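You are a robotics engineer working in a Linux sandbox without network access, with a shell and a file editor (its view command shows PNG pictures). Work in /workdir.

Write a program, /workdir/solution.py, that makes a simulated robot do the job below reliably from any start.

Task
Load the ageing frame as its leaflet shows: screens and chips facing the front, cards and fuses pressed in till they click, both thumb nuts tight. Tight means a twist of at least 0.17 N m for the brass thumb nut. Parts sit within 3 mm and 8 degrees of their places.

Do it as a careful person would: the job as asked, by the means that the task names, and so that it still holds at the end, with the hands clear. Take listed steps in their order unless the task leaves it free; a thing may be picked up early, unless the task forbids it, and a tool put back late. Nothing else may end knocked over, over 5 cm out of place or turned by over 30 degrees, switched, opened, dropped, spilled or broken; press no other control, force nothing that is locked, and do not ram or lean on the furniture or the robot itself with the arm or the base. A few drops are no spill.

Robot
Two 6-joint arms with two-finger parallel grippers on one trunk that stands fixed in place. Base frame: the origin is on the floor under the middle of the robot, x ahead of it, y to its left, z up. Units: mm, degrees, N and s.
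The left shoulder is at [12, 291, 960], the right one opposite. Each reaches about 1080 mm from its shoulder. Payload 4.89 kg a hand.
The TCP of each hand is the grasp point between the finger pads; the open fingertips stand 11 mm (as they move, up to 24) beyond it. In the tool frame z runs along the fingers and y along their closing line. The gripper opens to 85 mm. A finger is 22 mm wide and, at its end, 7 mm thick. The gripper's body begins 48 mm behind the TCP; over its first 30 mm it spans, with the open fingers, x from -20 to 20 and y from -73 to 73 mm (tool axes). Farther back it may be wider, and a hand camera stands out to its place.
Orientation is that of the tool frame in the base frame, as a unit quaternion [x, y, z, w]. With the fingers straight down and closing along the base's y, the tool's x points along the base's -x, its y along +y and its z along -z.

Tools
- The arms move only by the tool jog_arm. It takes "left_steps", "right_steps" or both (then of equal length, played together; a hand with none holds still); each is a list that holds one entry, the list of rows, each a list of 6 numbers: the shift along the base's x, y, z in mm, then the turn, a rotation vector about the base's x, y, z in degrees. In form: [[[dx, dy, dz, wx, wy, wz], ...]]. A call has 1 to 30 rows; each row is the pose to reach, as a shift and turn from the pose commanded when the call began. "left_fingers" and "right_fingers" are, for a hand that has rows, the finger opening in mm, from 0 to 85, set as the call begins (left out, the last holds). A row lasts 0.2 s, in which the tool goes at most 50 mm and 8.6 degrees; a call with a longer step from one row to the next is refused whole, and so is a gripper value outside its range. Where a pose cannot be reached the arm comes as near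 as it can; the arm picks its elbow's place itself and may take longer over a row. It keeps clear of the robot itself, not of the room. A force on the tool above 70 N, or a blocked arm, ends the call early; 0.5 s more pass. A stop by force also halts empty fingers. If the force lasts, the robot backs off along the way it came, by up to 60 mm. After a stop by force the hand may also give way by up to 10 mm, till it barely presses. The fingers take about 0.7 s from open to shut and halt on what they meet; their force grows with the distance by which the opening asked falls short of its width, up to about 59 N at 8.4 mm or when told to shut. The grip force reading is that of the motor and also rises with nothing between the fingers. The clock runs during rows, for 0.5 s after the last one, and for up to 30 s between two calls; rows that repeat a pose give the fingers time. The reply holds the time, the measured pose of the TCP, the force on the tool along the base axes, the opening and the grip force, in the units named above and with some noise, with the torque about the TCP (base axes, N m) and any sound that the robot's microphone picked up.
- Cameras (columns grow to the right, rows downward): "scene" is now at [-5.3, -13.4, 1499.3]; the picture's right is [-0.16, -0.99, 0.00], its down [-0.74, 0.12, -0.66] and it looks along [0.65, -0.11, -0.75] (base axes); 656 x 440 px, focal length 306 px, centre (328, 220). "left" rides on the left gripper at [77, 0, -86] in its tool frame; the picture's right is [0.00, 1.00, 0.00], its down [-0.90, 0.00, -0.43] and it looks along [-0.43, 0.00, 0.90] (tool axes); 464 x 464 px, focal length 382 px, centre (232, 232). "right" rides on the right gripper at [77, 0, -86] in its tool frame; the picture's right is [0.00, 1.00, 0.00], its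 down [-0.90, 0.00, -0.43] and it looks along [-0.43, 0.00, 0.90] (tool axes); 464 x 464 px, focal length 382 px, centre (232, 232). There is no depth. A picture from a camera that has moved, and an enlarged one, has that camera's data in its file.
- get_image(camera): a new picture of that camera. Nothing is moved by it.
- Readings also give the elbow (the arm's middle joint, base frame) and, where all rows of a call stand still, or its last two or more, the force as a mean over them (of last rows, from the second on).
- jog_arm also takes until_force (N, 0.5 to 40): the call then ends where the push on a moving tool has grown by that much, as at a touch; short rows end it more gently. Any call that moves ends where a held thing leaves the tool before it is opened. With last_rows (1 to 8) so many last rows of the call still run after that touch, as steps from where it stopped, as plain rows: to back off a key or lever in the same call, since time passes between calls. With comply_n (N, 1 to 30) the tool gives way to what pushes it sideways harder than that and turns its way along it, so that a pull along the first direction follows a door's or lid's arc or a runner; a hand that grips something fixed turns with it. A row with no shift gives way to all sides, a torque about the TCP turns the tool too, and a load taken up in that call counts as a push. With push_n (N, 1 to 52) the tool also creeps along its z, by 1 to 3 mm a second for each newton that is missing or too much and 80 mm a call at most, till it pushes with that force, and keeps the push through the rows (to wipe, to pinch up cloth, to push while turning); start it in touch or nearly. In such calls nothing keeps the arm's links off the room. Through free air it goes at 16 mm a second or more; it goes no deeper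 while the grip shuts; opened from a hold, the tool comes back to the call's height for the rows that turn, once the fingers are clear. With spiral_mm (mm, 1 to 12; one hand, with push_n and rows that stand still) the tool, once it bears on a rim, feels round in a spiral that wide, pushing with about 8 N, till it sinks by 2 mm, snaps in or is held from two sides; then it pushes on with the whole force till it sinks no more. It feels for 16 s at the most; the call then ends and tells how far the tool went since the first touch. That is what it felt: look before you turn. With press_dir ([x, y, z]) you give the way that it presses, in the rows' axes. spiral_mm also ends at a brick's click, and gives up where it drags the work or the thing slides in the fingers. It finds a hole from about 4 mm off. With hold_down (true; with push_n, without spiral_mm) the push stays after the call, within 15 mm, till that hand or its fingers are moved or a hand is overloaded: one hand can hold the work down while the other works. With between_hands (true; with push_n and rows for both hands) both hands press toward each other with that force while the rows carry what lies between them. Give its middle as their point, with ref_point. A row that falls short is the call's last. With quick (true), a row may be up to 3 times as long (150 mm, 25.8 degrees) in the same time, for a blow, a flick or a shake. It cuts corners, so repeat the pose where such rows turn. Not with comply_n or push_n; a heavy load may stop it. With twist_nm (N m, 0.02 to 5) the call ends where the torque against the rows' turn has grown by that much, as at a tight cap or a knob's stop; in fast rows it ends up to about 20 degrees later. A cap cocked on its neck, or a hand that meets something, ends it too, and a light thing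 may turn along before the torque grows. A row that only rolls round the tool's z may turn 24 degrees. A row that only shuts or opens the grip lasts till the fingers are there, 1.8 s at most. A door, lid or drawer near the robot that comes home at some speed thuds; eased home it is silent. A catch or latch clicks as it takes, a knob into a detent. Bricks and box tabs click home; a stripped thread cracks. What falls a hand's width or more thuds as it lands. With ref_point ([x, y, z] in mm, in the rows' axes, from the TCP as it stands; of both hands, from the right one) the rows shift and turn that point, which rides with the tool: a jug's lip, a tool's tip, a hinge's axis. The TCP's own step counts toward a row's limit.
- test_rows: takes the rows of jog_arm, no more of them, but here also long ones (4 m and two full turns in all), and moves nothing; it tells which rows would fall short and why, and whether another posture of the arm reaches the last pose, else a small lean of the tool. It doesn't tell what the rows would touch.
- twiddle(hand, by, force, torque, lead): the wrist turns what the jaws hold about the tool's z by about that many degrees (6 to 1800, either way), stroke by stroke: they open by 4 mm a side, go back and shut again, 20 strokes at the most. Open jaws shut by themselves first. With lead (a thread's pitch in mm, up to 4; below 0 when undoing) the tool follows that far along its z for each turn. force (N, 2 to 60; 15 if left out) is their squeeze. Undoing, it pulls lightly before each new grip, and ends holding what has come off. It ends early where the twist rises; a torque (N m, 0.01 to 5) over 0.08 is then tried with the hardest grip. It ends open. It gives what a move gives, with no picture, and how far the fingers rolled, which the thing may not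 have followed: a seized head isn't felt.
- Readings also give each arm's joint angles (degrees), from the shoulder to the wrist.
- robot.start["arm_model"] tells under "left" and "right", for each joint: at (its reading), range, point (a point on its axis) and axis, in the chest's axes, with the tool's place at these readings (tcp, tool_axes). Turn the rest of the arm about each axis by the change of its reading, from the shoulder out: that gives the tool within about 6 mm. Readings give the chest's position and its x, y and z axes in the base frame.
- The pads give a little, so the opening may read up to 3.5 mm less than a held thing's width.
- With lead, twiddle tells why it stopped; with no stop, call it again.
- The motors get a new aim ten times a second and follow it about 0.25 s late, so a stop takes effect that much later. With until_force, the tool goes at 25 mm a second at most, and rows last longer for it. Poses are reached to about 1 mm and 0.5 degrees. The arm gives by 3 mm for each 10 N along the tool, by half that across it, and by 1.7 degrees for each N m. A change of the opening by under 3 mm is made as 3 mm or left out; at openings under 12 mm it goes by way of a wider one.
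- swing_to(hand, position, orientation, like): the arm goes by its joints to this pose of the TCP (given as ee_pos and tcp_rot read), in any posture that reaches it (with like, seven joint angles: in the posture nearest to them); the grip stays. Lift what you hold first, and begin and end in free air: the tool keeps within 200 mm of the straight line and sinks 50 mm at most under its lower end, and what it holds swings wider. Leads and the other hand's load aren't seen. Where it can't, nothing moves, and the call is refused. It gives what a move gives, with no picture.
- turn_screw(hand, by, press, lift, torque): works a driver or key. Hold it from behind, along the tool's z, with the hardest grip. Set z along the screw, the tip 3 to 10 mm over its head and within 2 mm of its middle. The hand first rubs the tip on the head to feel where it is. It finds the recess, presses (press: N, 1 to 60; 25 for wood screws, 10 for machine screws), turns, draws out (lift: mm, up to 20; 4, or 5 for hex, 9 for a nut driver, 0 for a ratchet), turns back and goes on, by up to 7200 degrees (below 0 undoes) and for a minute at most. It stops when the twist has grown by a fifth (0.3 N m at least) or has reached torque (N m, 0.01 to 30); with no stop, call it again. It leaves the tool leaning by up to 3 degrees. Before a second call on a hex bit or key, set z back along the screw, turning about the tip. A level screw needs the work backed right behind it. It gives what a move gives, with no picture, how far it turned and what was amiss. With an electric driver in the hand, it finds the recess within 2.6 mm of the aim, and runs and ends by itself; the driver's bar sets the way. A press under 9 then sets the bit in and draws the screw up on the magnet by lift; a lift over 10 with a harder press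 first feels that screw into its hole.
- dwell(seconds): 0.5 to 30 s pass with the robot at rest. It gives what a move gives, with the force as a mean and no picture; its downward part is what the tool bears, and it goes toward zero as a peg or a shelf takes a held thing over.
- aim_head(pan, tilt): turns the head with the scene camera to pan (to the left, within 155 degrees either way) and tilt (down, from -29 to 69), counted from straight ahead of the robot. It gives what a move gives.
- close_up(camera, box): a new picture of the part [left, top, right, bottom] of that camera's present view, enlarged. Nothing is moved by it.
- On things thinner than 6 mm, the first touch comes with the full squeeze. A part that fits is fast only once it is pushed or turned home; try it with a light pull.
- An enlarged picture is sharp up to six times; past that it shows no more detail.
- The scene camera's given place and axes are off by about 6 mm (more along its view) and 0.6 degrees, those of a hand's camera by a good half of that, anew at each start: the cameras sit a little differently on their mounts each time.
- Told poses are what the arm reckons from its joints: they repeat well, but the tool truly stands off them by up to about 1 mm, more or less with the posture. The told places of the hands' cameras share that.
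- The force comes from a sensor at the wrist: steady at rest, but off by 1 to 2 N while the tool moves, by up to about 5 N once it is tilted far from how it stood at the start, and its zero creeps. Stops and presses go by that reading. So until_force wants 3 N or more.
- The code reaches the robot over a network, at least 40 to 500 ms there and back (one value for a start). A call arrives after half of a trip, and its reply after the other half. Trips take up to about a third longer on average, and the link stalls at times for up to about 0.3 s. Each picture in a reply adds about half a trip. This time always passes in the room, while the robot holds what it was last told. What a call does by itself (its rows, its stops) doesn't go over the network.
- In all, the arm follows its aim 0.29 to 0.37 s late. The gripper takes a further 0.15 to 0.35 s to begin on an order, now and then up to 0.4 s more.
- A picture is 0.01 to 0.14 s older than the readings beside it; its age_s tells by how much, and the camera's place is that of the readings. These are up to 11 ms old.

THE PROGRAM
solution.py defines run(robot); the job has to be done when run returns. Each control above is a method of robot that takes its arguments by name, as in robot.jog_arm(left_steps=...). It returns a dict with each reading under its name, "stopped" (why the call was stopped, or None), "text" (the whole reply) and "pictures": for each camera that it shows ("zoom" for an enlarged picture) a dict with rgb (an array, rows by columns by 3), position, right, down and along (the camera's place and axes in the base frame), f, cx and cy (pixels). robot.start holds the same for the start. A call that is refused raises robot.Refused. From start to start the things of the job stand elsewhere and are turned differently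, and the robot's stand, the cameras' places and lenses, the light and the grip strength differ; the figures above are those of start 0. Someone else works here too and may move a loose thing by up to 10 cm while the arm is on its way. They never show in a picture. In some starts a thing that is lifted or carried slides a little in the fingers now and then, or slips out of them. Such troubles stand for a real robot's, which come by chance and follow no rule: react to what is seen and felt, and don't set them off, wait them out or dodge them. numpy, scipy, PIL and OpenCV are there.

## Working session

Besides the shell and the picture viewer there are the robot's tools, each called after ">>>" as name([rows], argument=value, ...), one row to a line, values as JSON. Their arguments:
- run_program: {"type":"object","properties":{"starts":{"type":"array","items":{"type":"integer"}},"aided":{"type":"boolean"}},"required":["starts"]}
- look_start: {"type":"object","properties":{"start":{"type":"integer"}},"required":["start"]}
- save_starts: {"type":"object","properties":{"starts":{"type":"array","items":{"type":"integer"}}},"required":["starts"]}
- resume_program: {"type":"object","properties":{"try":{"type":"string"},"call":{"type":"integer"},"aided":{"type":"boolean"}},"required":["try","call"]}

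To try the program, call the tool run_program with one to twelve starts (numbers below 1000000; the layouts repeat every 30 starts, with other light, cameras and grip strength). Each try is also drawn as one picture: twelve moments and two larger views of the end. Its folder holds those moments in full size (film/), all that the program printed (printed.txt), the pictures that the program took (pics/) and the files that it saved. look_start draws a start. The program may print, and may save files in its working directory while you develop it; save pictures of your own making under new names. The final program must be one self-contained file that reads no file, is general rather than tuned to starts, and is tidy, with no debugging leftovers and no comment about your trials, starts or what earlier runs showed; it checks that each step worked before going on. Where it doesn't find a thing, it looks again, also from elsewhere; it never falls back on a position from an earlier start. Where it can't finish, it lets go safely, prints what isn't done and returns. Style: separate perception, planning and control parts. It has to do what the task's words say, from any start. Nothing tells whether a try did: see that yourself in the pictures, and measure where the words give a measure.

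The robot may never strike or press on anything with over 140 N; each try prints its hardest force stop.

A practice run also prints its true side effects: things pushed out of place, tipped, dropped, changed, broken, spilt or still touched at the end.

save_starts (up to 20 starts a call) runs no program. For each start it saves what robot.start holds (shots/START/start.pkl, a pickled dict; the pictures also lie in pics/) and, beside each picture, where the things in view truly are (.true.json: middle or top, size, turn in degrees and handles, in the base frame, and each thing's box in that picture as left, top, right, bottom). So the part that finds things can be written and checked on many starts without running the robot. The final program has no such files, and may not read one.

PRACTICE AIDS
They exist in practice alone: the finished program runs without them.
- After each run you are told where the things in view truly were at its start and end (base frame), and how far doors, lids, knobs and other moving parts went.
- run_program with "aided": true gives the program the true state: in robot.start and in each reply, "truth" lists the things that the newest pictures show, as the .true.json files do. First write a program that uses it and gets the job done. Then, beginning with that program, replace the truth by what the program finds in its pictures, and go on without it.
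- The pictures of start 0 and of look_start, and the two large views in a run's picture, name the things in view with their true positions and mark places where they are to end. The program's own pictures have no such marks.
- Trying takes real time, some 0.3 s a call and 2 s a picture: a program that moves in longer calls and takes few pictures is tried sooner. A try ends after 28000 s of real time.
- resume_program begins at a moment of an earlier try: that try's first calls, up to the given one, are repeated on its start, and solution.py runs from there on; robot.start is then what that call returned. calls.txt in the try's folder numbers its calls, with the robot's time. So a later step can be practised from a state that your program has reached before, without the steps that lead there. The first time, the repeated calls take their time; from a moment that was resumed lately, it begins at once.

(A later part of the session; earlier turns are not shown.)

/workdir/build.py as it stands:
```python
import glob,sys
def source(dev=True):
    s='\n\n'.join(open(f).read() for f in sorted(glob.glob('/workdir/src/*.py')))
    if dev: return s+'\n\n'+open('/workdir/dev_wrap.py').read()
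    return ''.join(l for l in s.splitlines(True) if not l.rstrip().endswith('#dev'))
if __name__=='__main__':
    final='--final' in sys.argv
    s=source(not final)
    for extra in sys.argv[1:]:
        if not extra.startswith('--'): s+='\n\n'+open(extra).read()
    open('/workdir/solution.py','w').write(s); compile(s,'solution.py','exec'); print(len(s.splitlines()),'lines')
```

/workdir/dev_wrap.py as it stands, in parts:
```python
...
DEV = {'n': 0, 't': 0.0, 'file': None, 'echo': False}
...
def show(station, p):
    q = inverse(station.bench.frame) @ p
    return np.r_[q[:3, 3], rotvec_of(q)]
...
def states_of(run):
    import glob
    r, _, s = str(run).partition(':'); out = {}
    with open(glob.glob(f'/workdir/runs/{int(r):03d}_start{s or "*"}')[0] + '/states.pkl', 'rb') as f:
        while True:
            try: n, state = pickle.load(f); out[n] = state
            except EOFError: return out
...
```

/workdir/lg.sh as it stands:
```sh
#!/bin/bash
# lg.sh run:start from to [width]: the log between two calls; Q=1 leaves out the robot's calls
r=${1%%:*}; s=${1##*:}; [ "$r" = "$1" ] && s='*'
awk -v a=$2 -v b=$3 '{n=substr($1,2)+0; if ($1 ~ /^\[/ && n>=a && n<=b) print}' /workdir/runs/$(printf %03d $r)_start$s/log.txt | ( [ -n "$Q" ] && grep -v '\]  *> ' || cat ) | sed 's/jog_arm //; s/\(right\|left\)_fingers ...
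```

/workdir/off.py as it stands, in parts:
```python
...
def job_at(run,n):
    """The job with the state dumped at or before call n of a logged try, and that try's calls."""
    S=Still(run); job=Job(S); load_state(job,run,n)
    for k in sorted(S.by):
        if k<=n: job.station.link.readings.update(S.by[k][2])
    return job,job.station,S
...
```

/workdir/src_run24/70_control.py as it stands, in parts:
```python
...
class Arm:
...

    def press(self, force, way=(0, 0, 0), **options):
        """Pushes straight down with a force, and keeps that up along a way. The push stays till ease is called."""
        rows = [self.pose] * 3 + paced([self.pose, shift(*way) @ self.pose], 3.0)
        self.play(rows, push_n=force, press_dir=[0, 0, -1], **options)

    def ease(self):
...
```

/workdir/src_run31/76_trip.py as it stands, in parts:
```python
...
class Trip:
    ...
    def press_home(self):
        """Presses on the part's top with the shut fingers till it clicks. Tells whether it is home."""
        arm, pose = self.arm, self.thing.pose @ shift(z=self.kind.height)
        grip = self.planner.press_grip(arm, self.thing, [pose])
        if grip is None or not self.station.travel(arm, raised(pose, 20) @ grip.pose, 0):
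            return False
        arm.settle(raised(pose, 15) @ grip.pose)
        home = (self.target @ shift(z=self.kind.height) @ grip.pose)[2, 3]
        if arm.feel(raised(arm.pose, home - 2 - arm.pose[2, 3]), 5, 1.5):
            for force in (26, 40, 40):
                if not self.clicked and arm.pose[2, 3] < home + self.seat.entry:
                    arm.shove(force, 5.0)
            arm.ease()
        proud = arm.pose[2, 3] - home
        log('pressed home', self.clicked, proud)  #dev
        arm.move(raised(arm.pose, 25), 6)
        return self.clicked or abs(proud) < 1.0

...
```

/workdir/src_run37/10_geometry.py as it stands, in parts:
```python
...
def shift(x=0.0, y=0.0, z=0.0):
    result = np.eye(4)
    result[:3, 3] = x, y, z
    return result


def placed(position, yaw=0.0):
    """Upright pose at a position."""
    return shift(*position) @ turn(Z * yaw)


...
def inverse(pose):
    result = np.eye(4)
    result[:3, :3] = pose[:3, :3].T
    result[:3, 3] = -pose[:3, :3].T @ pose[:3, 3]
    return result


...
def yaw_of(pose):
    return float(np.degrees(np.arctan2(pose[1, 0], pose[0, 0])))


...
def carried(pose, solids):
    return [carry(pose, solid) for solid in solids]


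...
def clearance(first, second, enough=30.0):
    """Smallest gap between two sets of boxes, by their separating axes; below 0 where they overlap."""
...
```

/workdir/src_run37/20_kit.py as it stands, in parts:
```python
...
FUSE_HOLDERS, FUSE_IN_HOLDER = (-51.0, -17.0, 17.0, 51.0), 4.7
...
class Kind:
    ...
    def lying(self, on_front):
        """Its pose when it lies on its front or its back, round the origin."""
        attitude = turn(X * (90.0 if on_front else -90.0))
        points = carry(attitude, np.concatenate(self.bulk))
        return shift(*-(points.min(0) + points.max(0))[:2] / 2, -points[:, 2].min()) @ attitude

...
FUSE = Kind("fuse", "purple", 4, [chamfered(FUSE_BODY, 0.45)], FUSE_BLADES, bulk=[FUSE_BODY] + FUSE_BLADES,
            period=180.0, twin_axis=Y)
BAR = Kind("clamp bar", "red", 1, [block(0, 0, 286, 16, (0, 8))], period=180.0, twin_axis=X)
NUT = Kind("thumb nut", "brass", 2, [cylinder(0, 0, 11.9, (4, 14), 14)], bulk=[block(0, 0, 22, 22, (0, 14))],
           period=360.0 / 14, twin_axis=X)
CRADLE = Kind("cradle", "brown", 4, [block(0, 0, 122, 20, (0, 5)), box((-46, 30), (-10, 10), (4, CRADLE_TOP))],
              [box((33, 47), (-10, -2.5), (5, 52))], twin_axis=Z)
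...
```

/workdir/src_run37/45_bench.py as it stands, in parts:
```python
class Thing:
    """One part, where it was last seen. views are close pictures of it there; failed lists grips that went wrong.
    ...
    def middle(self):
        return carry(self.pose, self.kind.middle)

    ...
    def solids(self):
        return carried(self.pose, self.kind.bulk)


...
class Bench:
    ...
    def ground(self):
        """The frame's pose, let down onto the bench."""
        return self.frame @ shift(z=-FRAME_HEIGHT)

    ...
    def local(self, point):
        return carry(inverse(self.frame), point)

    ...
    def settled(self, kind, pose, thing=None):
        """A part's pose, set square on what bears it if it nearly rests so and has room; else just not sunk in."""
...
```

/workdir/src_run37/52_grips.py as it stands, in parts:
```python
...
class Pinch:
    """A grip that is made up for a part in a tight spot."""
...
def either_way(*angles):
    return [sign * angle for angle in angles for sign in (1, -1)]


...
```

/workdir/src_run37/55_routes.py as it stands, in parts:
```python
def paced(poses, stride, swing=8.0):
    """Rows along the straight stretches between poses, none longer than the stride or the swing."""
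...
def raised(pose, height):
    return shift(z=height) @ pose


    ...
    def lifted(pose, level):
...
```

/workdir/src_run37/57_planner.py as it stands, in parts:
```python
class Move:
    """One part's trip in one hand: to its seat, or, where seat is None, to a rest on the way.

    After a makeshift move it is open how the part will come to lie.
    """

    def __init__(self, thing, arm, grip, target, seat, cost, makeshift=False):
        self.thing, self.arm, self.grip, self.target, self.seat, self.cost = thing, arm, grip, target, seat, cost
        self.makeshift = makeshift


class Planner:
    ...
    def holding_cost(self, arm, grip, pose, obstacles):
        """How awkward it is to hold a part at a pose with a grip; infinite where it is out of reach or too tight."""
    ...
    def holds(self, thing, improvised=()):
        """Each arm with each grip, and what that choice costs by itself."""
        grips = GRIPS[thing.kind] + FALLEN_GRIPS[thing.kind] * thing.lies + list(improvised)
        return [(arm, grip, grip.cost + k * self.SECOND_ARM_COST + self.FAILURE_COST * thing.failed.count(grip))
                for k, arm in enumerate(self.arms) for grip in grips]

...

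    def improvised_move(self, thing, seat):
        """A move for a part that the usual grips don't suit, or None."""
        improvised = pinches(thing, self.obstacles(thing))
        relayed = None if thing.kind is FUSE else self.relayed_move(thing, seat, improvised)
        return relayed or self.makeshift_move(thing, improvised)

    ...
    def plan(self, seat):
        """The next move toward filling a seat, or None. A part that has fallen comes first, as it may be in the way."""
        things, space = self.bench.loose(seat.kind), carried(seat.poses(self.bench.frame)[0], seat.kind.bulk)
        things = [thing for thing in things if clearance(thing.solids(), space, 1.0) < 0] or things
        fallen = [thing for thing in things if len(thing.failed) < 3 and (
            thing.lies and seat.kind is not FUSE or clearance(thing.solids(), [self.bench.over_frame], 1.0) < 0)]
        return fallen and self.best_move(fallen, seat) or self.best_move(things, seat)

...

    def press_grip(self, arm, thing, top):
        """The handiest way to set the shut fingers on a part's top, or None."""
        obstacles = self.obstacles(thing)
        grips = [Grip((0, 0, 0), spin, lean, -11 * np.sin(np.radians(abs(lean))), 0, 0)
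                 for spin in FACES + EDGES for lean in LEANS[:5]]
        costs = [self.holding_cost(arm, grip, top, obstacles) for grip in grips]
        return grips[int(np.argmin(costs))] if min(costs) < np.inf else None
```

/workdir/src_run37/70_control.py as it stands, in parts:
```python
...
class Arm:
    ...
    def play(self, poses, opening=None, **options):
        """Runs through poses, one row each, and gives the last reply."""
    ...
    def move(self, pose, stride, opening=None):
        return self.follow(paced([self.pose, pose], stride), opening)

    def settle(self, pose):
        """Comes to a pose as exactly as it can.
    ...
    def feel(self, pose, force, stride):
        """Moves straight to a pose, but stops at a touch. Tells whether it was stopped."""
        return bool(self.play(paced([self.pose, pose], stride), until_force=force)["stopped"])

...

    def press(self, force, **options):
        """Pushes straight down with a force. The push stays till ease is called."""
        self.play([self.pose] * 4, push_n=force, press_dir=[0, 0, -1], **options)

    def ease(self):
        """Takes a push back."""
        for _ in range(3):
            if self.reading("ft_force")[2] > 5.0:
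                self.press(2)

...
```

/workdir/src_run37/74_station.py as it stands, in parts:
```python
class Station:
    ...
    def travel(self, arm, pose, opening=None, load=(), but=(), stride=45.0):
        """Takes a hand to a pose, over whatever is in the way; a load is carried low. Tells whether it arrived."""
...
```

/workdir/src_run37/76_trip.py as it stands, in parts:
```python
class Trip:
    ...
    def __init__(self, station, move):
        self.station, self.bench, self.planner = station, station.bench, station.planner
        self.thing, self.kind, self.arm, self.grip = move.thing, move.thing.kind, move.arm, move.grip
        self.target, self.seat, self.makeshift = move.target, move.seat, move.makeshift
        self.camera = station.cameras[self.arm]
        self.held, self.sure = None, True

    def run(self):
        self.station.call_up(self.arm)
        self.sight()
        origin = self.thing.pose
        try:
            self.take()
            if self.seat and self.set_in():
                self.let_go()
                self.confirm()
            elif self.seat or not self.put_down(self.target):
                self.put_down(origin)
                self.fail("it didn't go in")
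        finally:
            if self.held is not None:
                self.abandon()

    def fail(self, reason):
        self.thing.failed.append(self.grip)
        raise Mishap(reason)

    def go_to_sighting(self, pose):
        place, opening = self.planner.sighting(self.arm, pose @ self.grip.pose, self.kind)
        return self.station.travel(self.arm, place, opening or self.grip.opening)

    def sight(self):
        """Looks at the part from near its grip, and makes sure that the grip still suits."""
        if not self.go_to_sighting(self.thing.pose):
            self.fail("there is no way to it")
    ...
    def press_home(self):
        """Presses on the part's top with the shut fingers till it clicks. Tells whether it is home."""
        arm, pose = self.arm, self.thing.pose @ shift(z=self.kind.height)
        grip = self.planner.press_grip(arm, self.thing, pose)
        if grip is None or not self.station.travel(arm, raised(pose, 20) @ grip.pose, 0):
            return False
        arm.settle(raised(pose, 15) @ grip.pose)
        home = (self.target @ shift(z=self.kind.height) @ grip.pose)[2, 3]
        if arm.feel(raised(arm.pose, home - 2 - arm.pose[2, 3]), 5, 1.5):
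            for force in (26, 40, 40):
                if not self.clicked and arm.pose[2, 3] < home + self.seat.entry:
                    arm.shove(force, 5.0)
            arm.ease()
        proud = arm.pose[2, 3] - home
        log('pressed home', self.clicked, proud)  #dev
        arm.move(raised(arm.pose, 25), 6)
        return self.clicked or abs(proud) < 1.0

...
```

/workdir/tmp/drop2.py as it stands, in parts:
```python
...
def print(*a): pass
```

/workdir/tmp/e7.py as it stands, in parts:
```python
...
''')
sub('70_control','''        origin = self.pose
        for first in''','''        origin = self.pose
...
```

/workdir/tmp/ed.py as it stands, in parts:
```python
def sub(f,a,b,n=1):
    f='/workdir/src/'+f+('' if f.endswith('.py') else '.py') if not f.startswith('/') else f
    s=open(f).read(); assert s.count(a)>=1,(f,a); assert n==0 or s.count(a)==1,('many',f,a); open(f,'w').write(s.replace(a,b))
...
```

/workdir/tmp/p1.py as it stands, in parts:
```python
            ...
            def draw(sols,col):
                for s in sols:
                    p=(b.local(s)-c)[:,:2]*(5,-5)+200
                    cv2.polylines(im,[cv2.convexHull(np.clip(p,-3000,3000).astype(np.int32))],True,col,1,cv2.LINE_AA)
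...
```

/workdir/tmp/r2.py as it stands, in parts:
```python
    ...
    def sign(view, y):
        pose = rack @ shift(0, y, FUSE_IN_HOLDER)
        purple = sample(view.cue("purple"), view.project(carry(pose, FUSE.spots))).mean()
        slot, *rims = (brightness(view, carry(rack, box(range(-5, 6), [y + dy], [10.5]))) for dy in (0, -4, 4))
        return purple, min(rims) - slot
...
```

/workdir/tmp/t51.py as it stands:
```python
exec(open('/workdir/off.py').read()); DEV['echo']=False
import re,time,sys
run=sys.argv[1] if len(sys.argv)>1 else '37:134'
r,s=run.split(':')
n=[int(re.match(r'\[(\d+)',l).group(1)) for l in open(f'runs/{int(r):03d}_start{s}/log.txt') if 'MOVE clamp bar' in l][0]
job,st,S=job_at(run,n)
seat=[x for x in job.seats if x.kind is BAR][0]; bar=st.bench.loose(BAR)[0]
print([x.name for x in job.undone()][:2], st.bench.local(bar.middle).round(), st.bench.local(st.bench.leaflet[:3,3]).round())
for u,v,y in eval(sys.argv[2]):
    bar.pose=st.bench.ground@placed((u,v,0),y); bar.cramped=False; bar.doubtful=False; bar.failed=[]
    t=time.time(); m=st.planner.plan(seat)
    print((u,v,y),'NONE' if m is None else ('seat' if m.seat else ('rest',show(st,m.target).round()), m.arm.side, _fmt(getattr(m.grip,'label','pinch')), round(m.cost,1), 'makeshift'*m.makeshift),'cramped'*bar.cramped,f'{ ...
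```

```bash
cd /workdir; cat tmp/ed.py; grep -n "def paced" -A16 src/*.py; grep -n "def raised\|def yaw_of\|def tilt_of\|def stepped" -A6 src/10_geometry.py; grep -n "def clearance" -A22 src/10_geometry.py; grep -n "#dev" src/57_planner.py src/80_job.py src/52_grips.py; sed -n 130,175p dev_wrap.py
```

```text
def sub(f,a,b,n=1):
    f='/workdir/src/'+f+('' if f.endswith('.py') else '.py') if not f.startswith('/') else f
    s=open(f).read(); assert s.count(a)>=1,(f,a); assert n==0 or s.count(a)==1,('many',f,a); open(f,'w').write(s.replace(a,b))
def cut(f,a,b,new=''):
    """replaces from a up to (not including) b; b None = end of file"""
    f='/workdir/src/'+f+('' if f.endswith('.py') else '.py')
    s=open(f).read(); i=s.index(a); j=len(s) if b is None else s.index(b,i+1); open(f,'w').write(s[:i]+new+s[j:])
src/55_routes.py:1:def paced(poses, stride, swing=8.0):
src/55_routes.py-2-    """Rows along the straight stretches between poses, none longer than the stride or the swing."""
src/55_routes.py-3-    steps = [step_between(start, end) for start, end in zip(poses, poses[1:])]
src/55_routes.py-4-    ends = np.cumsum([0.0] + [max(length(step[:3]) / stride, length(step[3:]) / swing, 1e-6) for step in steps])
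src/55_routes.py-5-    rows = []
src/55_routes.py-6-    for mark in np.linspace(0, ends[-1], int(np.ceil(ends[-1])) + 1)[1:]:
src/55_routes.py-7-        k = min(int(np.searchsorted(ends, mark)), len(steps)) - 1
src/55_routes.py-8-        rows.append(stepped(poses[k], steps[k] * (mark - ends[k]) / (ends[k + 1] - ends[k])))
src/55_routes.py-9-    return rows
src/55_routes.py-10-
src/55_routes.py-11-
src/55_routes.py-12-def raised(pose, height):
src/55_routes.py-13-    return shift(z=height) @ pose
src/55_routes.py-14-
src/55_routes.py-15-
src/55_routes.py-16-def find_route(chain, start, end, carrying, obstacles, floor, margin=15.0):
src/55_routes.py-17-    """The way up, across and down from start to end, as low as the tool's boxes stay clear, or None.
65:def stepped(pose, step):
66-    """The pose after a shift and a turn about its own origin, both in the base's axes."""
67-    result = turn(step[3:6]) @ pose
68-    result[:3, 3] = pose[:3, 3] + step[:3]
69-    return result
70-
71-
72:def yaw_of(pose):
73-    return float(np.degrees(np.arctan2(pose[1, 0], pose[0, 0])))
74-
75-
76:def tilt_of(pose):
77-    return float(np.degrees(np.arccos(np.clip(pose[2, 2], -1, 1))))
78-
79-
80-def wrapped(angle, period=360.0):
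81-    return (angle + period / 2) % period - period / 2
82-
143:def clearance(first, second, enough=30.0):
144-    """Smallest gap between two sets of boxes, by their separating axes; below 0 where they overlap."""
145-    if not len(first) or not len(second):
146-        return enough
147-    first, second = np.array(first), np.array(second)
148-    apart = np.maximum(first.min(1)[:, None] - second.max(1), second.min(1) - first.max(1)[:, None])
149-    a, b = np.nonzero(apart.max(2) < enough)
150-    if not len(a):
151-        return enough
152-    (middle_a, axes_a, half_a), (middle_b, axes_b, half_b) = box_frames(first[a]), box_frames(second[b])
153-    crossed = np.cross(axes_a[:, :, None], axes_b[:, None]).reshape(-1, 9, 3)
154-    sizes = np.linalg.norm(crossed, axis=2, keepdims=True)
155-    axes = np.concatenate([axes_a, axes_b, np.where(sizes > 0.05, crossed / np.maximum(sizes, 0.05), Z)], 1)
156-    gaps = np.abs(axes @ (middle_a - middle_b)[..., None])
157-    for box_axes, half in ((axes_a, half_a), (axes_b, half_b)):
158-        gaps -= np.abs(axes @ box_axes.transpose(0, 2, 1)) @ half[..., None]
159-    return float(min(gaps.max(1).min(), enough))
160-
161-
162-def first_hits(eye, rays, solids, grown=0.0):
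163-    """How far along each ray, as a multiple of it, the first of the boxes stands."""
164-    hits = np.full(len(rays), np.inf)
165-    for middle, axes, half in zip(*box_frames(solids)) if len(solids) else ():
src/80_job.py:35:            dump_state(self)  #dev
src/80_job.py:37:            dump_state(self)  #dev
src/80_job.py:39:                log('MOVE', seat.name, 'seat' if move.seat else ('rest', show(self.station, move.target)), move.arm.side, move.grip.label, move.cost, 'from', show(self.station, move.thing.pose))  #dev
src/80_job.py:43:            log('MISHAP', seat.name, str(mishap))  #dev
src/80_job.py:64:    robot = Logged(robot)  #dev
src/80_job.py:70:        log('STOPPED', str(trouble))  #dev
src/52_grips.py:15:        self.label = (tuple(point), spin, lean, play, 'touch' * by_touch, 'sideways' * sideways)  #dev
src/52_grips.py:26:        self.label = ('pinch', width, opening, cost)  #dev
```

```bash
cd /workdir; python3 - <<'E'
exec(open('tmp/ed.py').read())
sub('57_planner','''    After a makeshift move it is open how the part will come to lie.
    """

    def __init__(self, thing, arm, grip, target, seat, cost, makeshift=False):
        self.thing, self.arm, self.grip, self.target, self.seat, self.cost = thing, arm, grip, target, seat, cost
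        self.makeshift = makeshift
''','''    After a makeshift move it is open how the part will come to lie. In a move that slides, the part isn't lifted.
    """

    def __init__(self, thing, arm, grip, target, seat, cost, makeshift=False, slides=False):
        self.thing, self.arm, self.grip, self.target, self.seat, self.cost = thing, arm, grip, target, seat, cost
        self.makeshift, self.slides = makeshift, slides
''')
sub('57_planner','''    def improvised_move(self, thing, seat):
        """A move for a part that the usual grips don't suit, or None."""
        improvised''','''    def sliding_move(self, thing):
        """A move that draws a part along under the shut fingers, to where they have room to take it; or None."""
        obstacles = self.obstacles(thing)
        top = placed((*thing.middle[:2], np.concatenate(thing.solids())[:, 2].max()), yaw_of(thing.pose))
        ways = itertools.product([0] + either_way(45, 90), [0] + either_way(12, 20, 28, 36, 44), [0])
        for way in sorted(np.array(list(ways)), key=length)[1:]:
            poses = [top @ shift(*way * share) @ inverse(top) @ thing.pose for share in (0.3, 0.7, 1.0, 1.2)]
            if any(clearance(carried(raised(pose, 1.0), thing.kind.bulk), obstacles, 1.0) < 0.3 for pose in poses):
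                continue
            if not any(all(self.holding_cost(arm, grip, pose, obstacles) < np.inf for pose in poses[1:])
                       for arm, grip, _ in self.holds(thing)):
                continue
            touch = top @ shift(y=4 * np.sign(way[1]))
            for arm in self.arms:
                grip = self.press_grip(arm, thing, [touch, touch @ shift(*way)])
                if grip:
                    fingertips = Pinch(inverse(thing.pose) @ touch @ grip.pose, 0.0, 0.0, 0.0)
                    return Move(thing, arm, fingertips, poses[2], None, self.RELAY_COST, slides=True)
        return None

    def improvised_move(self, thing, seat):
        """A move for a part that the usual grips don't suit, or None."""
        sliding = self.sliding_move(thing) if thing.kind is BAR else None
        if sliding:
            return sliding
        improvised''')
sub('57_planner','''    def press_grip(self, arm, thing, top):
        """The handiest way to set the shut fingers on a part's top, or None."""''','''    def press_grip(self, arm, thing, tops):
        """The handiest way to set the shut fingers on a part's top, in each of these poses; or None."""''')
sub('57_planner','''costs = [self.holding_cost(arm, grip, top, obstacles) for grip in grips]''','''costs = [sum(self.holding_cost(arm, grip, top, obstacles) for top in tops) for grip in grips]''')
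sub('76_trip','self.planner.press_grip(arm, self.thing, pose)','self.planner.press_grip(arm, self.thing, [pose])')
sub('76_trip','''        self.target, self.seat, self.makeshift = move.target, move.seat, move.makeshift
''','''        self.target, self.seat, self.makeshift, self.slides = move.target, move.seat, move.makeshift, move.slides
''')
sub('76_trip','''        self.sight()
        origin = self.thing.pose
''','''        self.sight()
        if self.slides:
            self.slide()
        else:
            self.fetch()

    def slide(self):
        """Draws the part along under the shut fingers. It has to be looked at afterward."""
        arm, thing = self.arm, self.thing
        tool = thing.pose @ self.grip.pose
        if not self.station.travel(arm, raised(tool, 25), 0):
            self.fail("there is no way to it")
        arm.settle(raised(tool, 20))
        if arm.feel(raised(arm.pose, -23), 4, 2.0):
            arm.press(8)
            arm.press(8, (self.target - thing.pose)[:3, 3] * (1, 1, 0))
            log('slid', show(self.station, arm.pose))  #dev
            arm.ease()
            thing.pose = self.target
        thing.views, thing.doubtful, thing.cramped = [], True, False
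        arm.move(raised(arm.pose, 30), 6)

    def fetch(self):
        origin = self.thing.pose
''')
sub('70_control','''    def press(self, force, **options):
        """Pushes straight down with a force. The push stays till ease is called."""
        self.play([self.pose] * 4, push_n=force, press_dir=[0, 0, -1], **options)
''','''    def press(self, force, way=(0, 0, 0), **options):
        """Pushes straight down with a force, while it goes a way sideways. The push stays till ease is called."""
        rows = paced([self.pose, shift(*way) @ self.pose], 2.0)
        self.play(rows + rows[-1:] * 3, push_n=force, press_dir=[0, 0, -1], **options)
''')
E
grep -n "press(" src/*.py; python3 tmp/t51.py 37:134 "[(0,v,y) for y in (0,3) for v in (127,126,124,120,112,108,101.5)]+[(-116,110,0),(90,112,2),(0,205,0),(0,215,0)]"
```

```text
src/70_control.py:113:    def press(self, force, way=(0, 0, 0), **options):
src/70_control.py:122:                self.press(2)
src/74_station.py:65:            arm.press(6)
src/76_trip.py:31:            arm.press(8)
src/76_trip.py:32:            arm.press(8, (self.target - thing.pose)[:3, 3] * (1, 1, 0))
src/76_trip.py:216:                self.arm.press(10, **options)
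['clamp bar', 'thumb nut 1'] [ -7. 157. -24.] [-46. 235. -28.]
(0, 127, 0) ('seat', 'right', '((0, 0, 1), 0, 0, 5, , )', np.float64(2.5), '')  0.1s
(0, 126, 0) (('rest', array([ -0., 138., -28.,   0.,   0.,   0.])), 'right', '(pinch, 0.00, 0.00, 0.00)', 6.0, '')  1.1s
(0, 124, 0) (('rest', array([  0., 136., -28.,   0.,   0.,   0.])), 'right', '(pinch, 0.00, 0.00, 0.00)', 6.0, '')  1.0s
(0, 120, 0) (('rest', array([  0., 132., -28.,   0.,   0.,   0.])), 'right', '(pinch, 0.00, 0.00, 0.00)', 6.0, '')  1.1s
(0, 112, 0) (('rest', array([  0., 140., -28.,   0.,   0.,   0.])), 'right', '(pinch, 0.00, 0.00, 0.00)', 6.0, '')  1.5s
(0, 108, 0) (('rest', array([  0., 136., -28.,   0.,   0.,   0.])), 'right', '(pinch, 0.00, 0.00, 0.00)', 6.0, '')  1.0s
(0, 101.5, 0) (('rest', array([  0., 138., -28.,   0.,   0.,   0.])), 'right', '(pinch, 0.00, 0.00, 0.00)', 6.0, '')  1.1s
(0, 127, 3) ('seat', 'right', '((60, 0, 1), 0, 0, 5, , )', np.float64(3.3), '')  0.1s
(0, 126, 3) ('seat', 'right', '((60, 0, 1), 0, 0, 5, , )', np.float64(4.3), '')  0.1s
(0, 124, 3) (('rest', array([ -1., 136., -28.,   0.,   0.,   3.])), 'right', '(pinch, 0.00, 0.00, 0.00)', 6.0, '')  1.2s
(0, 120, 3) (('rest', array([ -1., 132., -28.,   0.,   0.,   3.])), 'right', '(pinch, 0.00, 0.00, 0.00)', 6.0, '')  1.2s
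(0, 112, 3) (('rest', array([ -1., 132., -28.,   0.,   0.,   3.])), 'right', '(pinch, 0.00, 0.00, 0.00)', 6.0, '')  1.1s
(0, 108, 3) (('rest', array([ -1., 136., -28.,   0.,   0.,   3.])), 'right', '(pinch, 0.00, 0.00, 0.00)', 6.0, '')  1.0s
(0, 101.5, 3) (('rest', array([ -2., 137., -28.,   0.,   0.,   3.])), 'right', '(pinch, 0.00, 0.00, 0.00)', 6.0, '')  0.9s
(-116, 110, 0) (('rest', array([  0., 145., -28.,   0.,   0.,   0.])), 'right', '(pinch, 16.00, 21.00, 0.85)', np.float64(7.5), '')  4.7s
(90, 112, 2) (('rest', array([  0., 145., -28.,   0.,   0.,   0.])), 'right', '(pinch, 16.00, 21.00, 0.70)', np.float64(8.3), '')  4.7s
(0, 205, 0) (('rest', array([ -0., 193., -28.,   0.,   0.,   0.])), 'right', '(pinch, 0.00, 0.00, 0.00)', 6.0, '')  0.9s
(0, 215, 0) (('rest', array([ -0., 195., -28.,   0.,   0.,   0.])), 'right', '(pinch, 0.00, 0.00, 0.00)', 6.0, '')  1.0s
```

```bash
cd /workdir; cat > tmp/mc.py <<'E'
"""mc.py first last: plans the whole job on made-up layouts; prints the parts for which no move is found."""
exec(open('/workdir/off.py').read()); DEV['echo']=False
import sys,time,pickle
RUNS=['37:134','37:141','37:154','37:131','37:133','37:138','37:136','37:140']
def layout(seed,fuses=True):
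    rng=np.random.default_rng(seed); run=RUNS[seed%len(RUNS)]
    n=sorted(states_of(run))[1]
    job,st,S=job_at(run,n); b=st.bench
    assert not any(t.fitted for t in b.things)
    loose=[t for t in b.things if t.kind in (BAR,NUT,CRADLE,FUSE)]
    b.things=[t for t in b.things if t not in loose]
    def put(kind,draw,gap=7):
        for _ in range(500):
            pose=draw(); body=carried(raised(pose,0.2),kind.bulk)
            pts=b.local(np.concatenate(body))
            if pts[:,0].min()<-345 or pts[:,1].min()<-200 or pts[:,0].max()>320: continue
            if clearance(body,b.obstacles(unknown=True)[1:],gap)>=gap:
                t=Thing(kind,pose); t.doubtful=False; b.things.append(t); return
        raise RuntimeError
    def away(r):
        a=rng.uniform(0,7); return rng.uniform(20,r)*np.array([np.cos(a),np.sin(a)])
    G=lambda xy,yaw: b.ground@placed((*xy,0),yaw)
    far=rng.random()<.3
    put(BAR,lambda:G(np.array([rng.uniform(-30,30),rng.uniform(122,178)])+(away(130) if far else 0),rng.normal(0,5)))
    for k,y in enumerate(FUSE_HOLDERS):
        home=b.fuse_rack@shift(0,y,FUSE_IN_HOLDER)
        if fuses and rng.random()<.25: put(FUSE,lambda:G(b.local(home[:3,3])[:2]+away(110),rng.uniform(0,360))@FUSE.lying(True),2)
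        else: b.things.append(Thing(FUSE,home))
    for v in (25,78,132,185):
        far=rng.random()<.35
        put(CRADLE,lambda:G((rng.uniform(-330,100),rng.uniform(-175,340)),rng.choice([rng.uniform(0,360),rng.normal(0,8)+180*rng.integers(2)])) if far or rng.random()<.02 else G((rng.uniform(-275,-215),v+rng.uniform(-15,15)),rng.normal(0,8)+180*(rng.random()<.15)))
    for u in (30,90):
        far=rng.random()<.35
        put(NUT,lambda:G(np.array([u+rng.uniform(-60,60),rng.uniform(-175,-125)])+(away(100) if far else 0),45),5)
    return job,st
def dry_job(seed,job,st):
    notes=[]
    for seat in job.seats:
        for k in range(8):
            m=st.planner.plan(seat)
            if m is None or k==7:
                ts=st.bench.loose(seat.kind)
                notes.append(('NONE' if m is None else 'LOOP',seat.name,[show(st,t.pose).round().astype(int).tolist() for t in ts]))
                t=ts[0]; t.pose=seat.poses(st.bench.frame)[0]; t.fitted=True; break
            if m.seat: m.thing.pose=m.target; m.thing.fitted=True; break
            if seat.kind is not FUSE: notes.append(('slide' if m.slides else 'makeshift' if m.makeshift else 'relay',seat.name,show(st,m.thing.pose).round().astype(int)[[0,1,5]].tolist()))
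            m.thing.pose=st.bench.settled(m.thing.kind,m.target,m.thing); m.thing.cramped=False
    return notes
if __name__=='__main__':
    for seed in range(int(sys.argv[1]),int(sys.argv[2])):
        t=time.time()
        try: job,st=layout(seed,len(sys.argv)<4)
        except RuntimeError: continue
        print(seed,RUNS[seed%len(RUNS)],f'{time.time()-t:.0f}s',*dry_job(seed,job,st),f'{time.time()-t:.0f}s',flush=True)
E
export OMP_NUM_THREADS=1 OPENBLAS_NUM_THREADS=1; timeout 300 python3 tmp/mc.py 0 6; python3 build.py; (nohup nice python3 tmp/mc.py 6 400 > tmp/mc1.txt 2>&1 &)
```

```text
0 37:134 0s ('slide', 'clamp bar', [-14, 124, 1]) 3s
1 37:141 0s ('relay', 'driver card 3', [211, 119, 0]) ('relay', 'driver card 4', [212, 154, 0]) 11s
2 37:154 0s 30s
3 37:131 0s 12s
4 37:133 0s 7s
5 37:138 0s 32s
2719 lines
```

>>> run_program(starts=[57,56], aided=true)

```text
start 57: the program ran to its end; ended at 1127 s after 467 calls; force stops 0; side effects: none; picture: runs/040_start57/film.png
truly, at the start (base frame, mm): brown module cradle middle [402.0, -22.0, 766.0], turned -47.0 degrees; burn-in display middle [317.0, -156.0, 774.0], turned -45.0 degrees; brown module cradle middle [464.0, -7.0, 766.0], turned -44.0 degrees; burn-in display middle [341.0, -132.0, 774.0], turned -45.0 degrees; brown module cradle middle [494.0, 35.0, 766.0], turned -51.0 degrees; burn-in display middle [365.0, -107.0, 774.0], turned -45.0 degrees; brown module cradle middle [542.0, 83.0, 766.0], turned -37.0 degrees; burn-in display middle [389.0, -83.0, 774.0], turned -45.0 degrees; red clamp bar middle [664.0, -132.0, 744.0], turned -43.0 degrees; purple blade fuse middle [621.0, -460.0, 755.0], turned -45.0 degrees; green driver card middle [742.0, -359.0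, 766.0], turned -45.0 degrees; purple blade fuse middle [572.0, -417.0, 743.0], turned 94.0 degrees; green driver card middle [766.0, -335.0, 766.0], turned -45.0 degrees; purple blade fuse middle [670.0, -412.0, 755.0], turned -45.0 degrees; green driver card middle [814.0, -287.0, 766.0], turned -45.0 degrees; purple blade fuse middle [694.0, -388.0, 755.0], turned -45.0 degrees
truly, at the end (base frame, mm): brown module cradle middle [402.0, -22.0, 766.0], turned -47.0 degrees; burn-in display middle [317.0, -156.0, 774.0], turned -45.0 degrees; brown module cradle middle [464.0, -7.0, 766.0], turned -44.0 degrees; burn-in display middle [341.0, -132.0, 774.0], turned -45.0 degrees; brown module cradle middle [494.0, 35.0, 766.0], turned -51.0 degrees; burn-in display middle [365.0, -107.0, 774.0], turned -45.0 degrees; brown module cradle middle [542.0, 83.0, 766.0], turned -37.0 degrees; burn-in display middle [389.0, -83.0, 774.0], turned -45.0 degrees; red clamp bar middle [664.0, -132.0, 744.0], turned -43.0 degrees; purple blade fuse middle [572.0, -182.0, 779.0], turned -45.0 degrees; green driver card middle [600.0, -154.0, 790.0], turned -45.0 degrees; purple blade fuse middle [666.0, -275.0, 779.0], turned 135.0 degrees; green driver card middle [631.0, -185.0, 790.0], turned -45.0 degrees; purple blade fuse middle [603.0, -213.0, 779.0], turned -45.0 degrees; green driver card middle [663.0, -216.0, 790.0], turned -45.0 degrees; purple blade fuse middle [634.0, -244.0, 779.0], turned -45.0 degrees
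Stopped: clamp bar couldn't be fitted
Not done: clamp bar, thumb nut 1, thumb nut 2, cradle 1, cradle 2, cradle 3, cradle 4, display 1, display 2, display 3, display 4

start 56: the program ran to its end; ended at 1261 s after 551 calls; force stops 0; side effects: none; picture: runs/040_start56/film.png
truly, at the start (base frame, mm): brown module cradle middle [549.0, 50.0, 766.0], turned -62.0 degrees; burn-in display middle [458.0, -85.0, 774.0], turned -45.0 degrees; brown module cradle middle [595.0, 90.0, 766.0], turned -49.0 degrees; burn-in display middle [482.0, -61.0, 774.0], turned -45.0 degrees; brown module cradle middle [635.0, 126.0, 766.0], turned -42.0 degrees; burn-in display middle [506.0, -37.0, 774.0], turned -45.0 degrees; brown module cradle middle [684.0, 169.0, 766.0], turned -57.0 degrees; burn-in display middle [530.0, -13.0, 774.0], turned -45.0 degrees; red clamp bar middle [814.0, -70.0, 744.0], turned -45.0 degrees; purple blade fuse middle [830.0, -400.0, 743.0], turned 43.0 degrees; green driver card middle [883.0, -288.0, 766.0], turned -45.0 degrees; purple blade fuse middle [787.0, -366.0, 755.0], turned -45.0 degrees; green driver card middle [907.0, -264.0, 766.0], turned -45.0 degrees; purple blade fuse middle [811.0, -342.0, 755.0], turned -45.0 degrees; green driver card middle [955.0, -216.0, 766.0], turned -45.0 degrees; purple blade fuse middle [835.0, -318.0, 755.0], turned -45.0 degrees
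truly, at the end (base frame, mm): brown module cradle middle [549.0, 50.0, 766.0], turned -62.0 degrees; burn-in display middle [458.0, -85.0, 774.0], turned -45.0 degrees; brown module cradle middle [595.0, 90.0, 766.0], turned -49.0 degrees; burn-in display middle [482.0, -61.0, 774.0], turned -45.0 degrees; brown module cradle middle [635.0, 126.0, 766.0], turned -42.0 degrees; burn-in display middle [506.0, -37.0, 774.0], turned -45.0 degrees; brown module cradle middle [684.0, 169.0, 766.0], turned -57.0 degrees; burn-in display middle [530.0, -13.0, 774.0], turned -45.0 degrees; red clamp bar middle [814.0, -70.0, 744.0], turned -45.0 degrees; purple blade fuse middle [807.0, -205.0, 779.0], turned 135.0 degrees; green driver card middle [742.0, -83.0, 790.0], turned -45.0 degrees; purple blade fuse middle [714.0, -111.0, 779.0], turned -45.0 degrees; green driver card middle [773.0, -114.0, 790.0], turned -45.0 degrees; purple blade fuse middle [745.0, -142.0, 779.0], turned -45.0 degrees; green driver card middle [804.0, -145.0, 790.0], turned -45.0 degrees; purple blade fuse middle [776.0, -174.0, 779.0], turned -45.0 degrees
clamp bar: it doesn't lie as it was last seen
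clamp bar: it doesn't lie as it was last seen
clamp bar: it doesn't lie as it was last seen
Stopped: clamp bar couldn't be fitted
Not done: clamp bar, thumb nut 1, thumb nut 2, cradle 1, cradle 2, cradle 3, cradle 4, display 1, display 2, display 3, display 4
```

```bash
cd /workdir; for s in 57 56; do n=$(grep -m1 "MOVE clamp" runs/040_start$s/log.txt | sed 's/^\[\([0-9]*\).*/\1/'); echo "== $s from $n"; ./lg.sh 40:$s $n $((n+26)) 190 | grep -v "any pose" | head -42; done
```

```text
== 57 from 290
[290 640s] seated [100.5 23.01 0.51 -0.01 0.17 179.96] 1 (([100.49 22.76 10.78], (769, 789), 135, 0))
[290 640s] MOVE clamp bar (rest, [ -2.88 135.8 -28. -0. 0. 2.5 ]) right (pinch, 0, 0, 0) 6 from [ -2.36 123.81 -28. -0. 0. 2.5 ]
[291 646s] > r 17 {f:85} [ 667.2 -127.3 961.8] F [-0.3 -0.7 0.2] M [ 0.1 -0.06 0. ] w 85.10 g 0.10 
[292 646s] inspect clamp bar 0 [ -2.42 123.97 -28.04 0.01 0. 2.48] moved [ 0.07 0.16 -0.04 0.01 -0.01 -0.02] 0.72 134
[293 651s] > r 9 {f:0} [ 667.6 -128. 796.9] F [ 0.3 -0.5 0.6] M [0.08 0.03 0.02] w 0 g 42.80 
[294 652s] > r 3 {} [ 667.6 -127.9 792.6] F [ 0.3 -0.5 0.4] M [0.09 0.01 0.02] w 0 g 42.30 
[294 652s] settle [-0.07 0.19 -0.38 0. -0. 0.18]
[295 656s] > r 12 {until_force:4} [ 667.3 -128. 772.4] F [-0.5 -0.5 3.4] M [0.11 0.03 0.02] w 0 g 42.90 stopped in row 12 (right hand): touch
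[296 658s] > r 4 {push_n:8, } [ 667.3 -128. 772.3] F [-1.2 -1.2 7.6] M [0.07 0.13 0.03] w 0 g 44.80 
[297 660s] > r 9 {push_n:8, } [ 675.2 -119.7 772.2] F [-1.9 -3.5 7.1] M [-0.08 0.13 0.03] w 0 g 45.10 
[297 660s] slid [ -2.84 139.06 3.98 129.71 -124.62 0.47]
[298 662s] > r 4 {push_n:2, } [ 675.1 -119.7 772.2] F [-0.2 -0.5 0.4] M [ 0.06 -0.03 0.02] w 0 g 42.30 
[299 664s] > r 6 {} [ 675.3 -119.4 802.2] F [ 0.7 -0.6 0.2] M [0.09 0.09 0. ] w 0 g 42.70 
[300 669s] > r 18 {f:85} [ 611.4 -60.1 1001.4] F [ 0.4 -0.4 0.2] M [0.06 0.04 0.01] w 85.10 g 0 
[302 674s] > r 17 {f:85} [ 610.7 -183.5 1000.4] F [ 0. -0.1 0.5] M [0.02 0. 0.02] w 85.10 g 0 
[303 674s] facing clamp bar -3.98 0.99 0.99 ((0.99, -0.99), (0.99, -0.99))
[303 674s] study clamp bar 2 [ -2.33 123.82 -28.98 -6.2 -0.14 2.43] 0.99 249 (([ 0.2 -1.9 0.6], 0, 6, (740, 748)))
[303 674s] MOVE clamp bar (rest, [ -2.86 136.24 -28. 0. 0. 2.43]) right (pinch, 0, 0, 0) 6 from [ -2.35 124.25 -28. 0. 0. 2.43]
[304 683s] > r 7 {f:85} [ 668.1 -127.7 962. ] F [ 0.3 -0.8 0.2] M [0.11 0.03 0.02] w 85.10 g 0 
[305 683s] inspect clamp bar 2 [ -2.29 123.93 -28.03 0.01 0. 2.47] moved [-0.19 -0.28 -0.03 0.01 -0.01 0.04] 0.57 134
[305 683s] together [-0.08 0.06 -1.41 -0.32 0.24 0. ] 1 205
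[306 687s] > r 9 {f:0} [ 667.3 -127.2 797.6] F [ 0.4 -0.4 0.2] M [0.07 0.04 0.02] w 0 g 44.40 
[307 689s] > r 3 {} [ 668.3 -127.2 792.6] F [ 0.4 -0.6 0.4] M [0.09 0.06 0.01] w 0 g 44.30 
[307 689s] settle [-0.58 -0.28 -0.38 0.05 -0.1 -0.12]
[308 690s] > r 3 {} [ 667.8 -127.9 791.7] F [ 0.3 -0.7 0.5] M [0.11 0.05 0.02] w 0 g 44.60 
[308 690s] settle [-0.08 0.42 0.52 0.05 -0.1 -0.37]
[309 692s] > r 3 {} [ 668.2 -127.5 792.2] F [ 0.4 -0.2 0.4] M [0.05 0.05 0. ] w 0 g 43.80 
[309 692s] settle [-0.48 0.02 0.02 0.16 0.2 0.24]
[310 695s] > r 12 {until_force:4} [ 668.2 -127.4 772.3] F [ 0.3 -0.4 0.6] M [0.05 0.04 0.03] w 0 g 44.20 stopped in row 12 (right hand): touch
[311 697s] > r 4 {push_n:8, } [ 668.3 -127.4 772.2] F [-1.5 -1.2 7.5] M [0.06 0.09 0.04] w 0 g 44.80 
[312 700s] > r 9 {push_n:8, } [ 676.2 -118.6 772.1] F [-2.8 -1.9 8.8] M [-0.02 0.12 0.01] w 0 g 44.90 
[312 700s] slid [ -2.91 140.54 3.88 -129.62 124.76 -0.33]
[313 702s] > r 4 {push_n:2, } [ 676.1 -118.6 772.1] F [-0.3 -0.3 0.9] M [ 0.1 -0.03 -0.01] w 0 g 43.80 
[314 704s] > r 6 {} [ 675.9 -118.7 803. ] F [ 0.2 -0.5 -0.1] M [0.07 0.02 0.01] w 0 g 44 
[315 708s] > r 18 {f:85} [ 611.9 -60.1 1000.4] F [ 0.1 -0.8 0.4] M [0.13 0. 0.01] w 85.10 g 0.10 
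== 56 from 372
[372 786s] seated [ 100.55 23.37 0.49 0.05 0.2 -179.98] 1 (([100.47 23.25 11.4 ], (769, 789), 135, 0))
[372 786s] MOVE clamp bar (rest, [ 9.53 135.59 -28. -0. -0. -0.52]) right (pinch, 0, 0, 0) 6 from [ 9.42 123.59 -28. -0. -0. -0.52]
[373 792s] > r 17 {f:85} [816.9 -67.4 961.8] F [ 0.4 -0.6 0. ] M [ 0.07 0.06 -0.03] w 85.30 g 0.20 
[374 792s] inspect clamp bar 0 [ 8.94 123.68 -28.02 0.01 0. -0.46] moved [-0.27 0.4 -0.02 0.01 -0.01 0.06] 0.60 134
[374 792s] MISHAP clamp bar it doesn't lie as it was last seen
[375 798s] > r 17 {f:85} [ 753. -8. 1000.5] F [ 0.7 -0.4 0.4] M [ 0.05 0.1 -0.02] w 85.30 g 0 
[377 802s] > r 17 {f:85} [ 752.8 -130.6 1000.8] F [ 0.3 -0.1 0.3] M [-0.02 0.05 -0.01] w 85.30 g 0.10 
[378 802s] facing clamp bar -3.97 0.98 0.98 ((0.99, -0.99), (0.99, -0.99))
[378 802s] study clamp bar 2 [ 9.72 124.29 -28.11 6.9 0.03 -0.4 ] 0.98 255 (([ 0.1 -0.2 0.6], 0, 7, (740, 748)))
[378 802s] MOVE clamp bar (rest, [ 9.81 135.81 -28. -0. -0. -0.4 ]) right (pinch, 0, 0, 0) 6 from [ 9.72 123.81 -28. -0. -0. -0.4 ]
[379 807s] > r 8 {f:85} [816.6 -67.2 961.6] F [ 0.2 -0.6 0.4] M [ 0.06 0.03 -0.02] w 85.30 g 0.10 
[380 807s] inspect clamp bar 2 [ 10.14 123.81 -28.03 0.02 -0. -0.42] moved [ 0.3 -0.3 -0.03 0.01 -0.01 -0.02] 0.78 134
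[380 807s] together [-0.08 0.71 -0.01 4.46 -4.45 0.01] 0.96 389
[381 811s] > r 9 {f:0} [816.1 -66.4 796.8] F [ 0.4 -0.3 0.3] M [ 0.03 0.04 -0.01] w 0 g 49.70 
[382 813s] > r 3 {} [817.2 -66.5 792.1] F [ 0.4 -0.4 0.4] M [ 0.06 0.05 -0.02] w 0 g 50 
[382 813s] settle [-0.59 -0.03 -0.5 -0.11 -0.04 -0.04]
[383 814s] > r 3 {} [816.6 -66.7 791.6] F [ 0.4 -0.6 0.4] M [ 0.07 0.07 -0.01] w 0 g 49.60 
[383 814s] settle [ 0.01 0.17 0. 0.09 -0.21 0.01]
[384 818s] > r 12 {until_force:4} [816.6 -66.9 771.5] F [ 0.4 -0.1 1.4] M [ 0. 0.05 -0.01] w 0 g 50.20 stopped in row 12 (right hand): touch
[385 819s] > r 4 {push_n:8, } [816.6 -66.9 771.4] F [-2. -1.3 8. ] M [ 0.01 0.12 -0.02] w 0 g 54.40 
[386 822s] > r 10 {push_n:8, } [825. -58.9 771.3] F [-4.4 -2.5 9.5] M [-0.06 0.18 -0.03] w 0 g 55.10 
[386 822s] slid [ 9.71 139.15 3.7 126.51 -127.29 0.34]
[387 824s] > r 4 {push_n:2, } [825.2 -58.8 771.3] F [ 0.1 -0.6 0.3] M [ 0.06 -0.02 -0.01] w 0 g 49.60 
[388 826s] > r 6 {} [825.4 -58.7 801.3] F [ 0.1 -0.6 0.2] M [ 0.07 0.01 -0.01] w 0 g 49.50 
[389 830s] > r 18 {f:85} [ 761.9 -0.5 1000.6] F [ 0.5 -0.4 0.2] M [ 0.05 0.08 -0.02] w 85.30 g 0 
[391 835s] > r 17 {f:85} [ 761.6 -122.4 1001.4] F [ 0.2 -0.4 0.3] M [ 0.05 0.04 -0.01] w 85.30 g 0 
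[392 835s] facing clamp bar 2.54 0.97 0.97 ((-0.63, 0.63), (-0.63, 0.63))
[392 835s] study clamp bar 2 [ 9.53 126.31 -24.88 -0.18 -76.83 162.34] 0.97 247 (([-0.3 0.8 -1. ], 0, 51, (740, 748)))
[393 854s] > r 17 {} [ 379.8 -399.9 1099.5] F [ 0.4 -0.3 0.5] M [ 0.04 0.05 -0.01] w 85.30 g 0.10 
[397 854s] found clamp bar [ 9.34 123.62 -24. ] -45.58 0.03 score 0.65 0.93
[397 854s] MOVE clamp bar (rest, [ 9.44 135.62 -28. 0. -0. -0.49]) right (pinch, 0, 0, 0) 6 from [ 9.34 123.62 -28. 0. -0. -0.49]
[398 863s] > r 20 {f:85} [816.7 -66.1 961.6] F [ 0.4 -0.4 0.3] M [ 0.05 0.05 -0.01] w 85.30 g 0.10 
```

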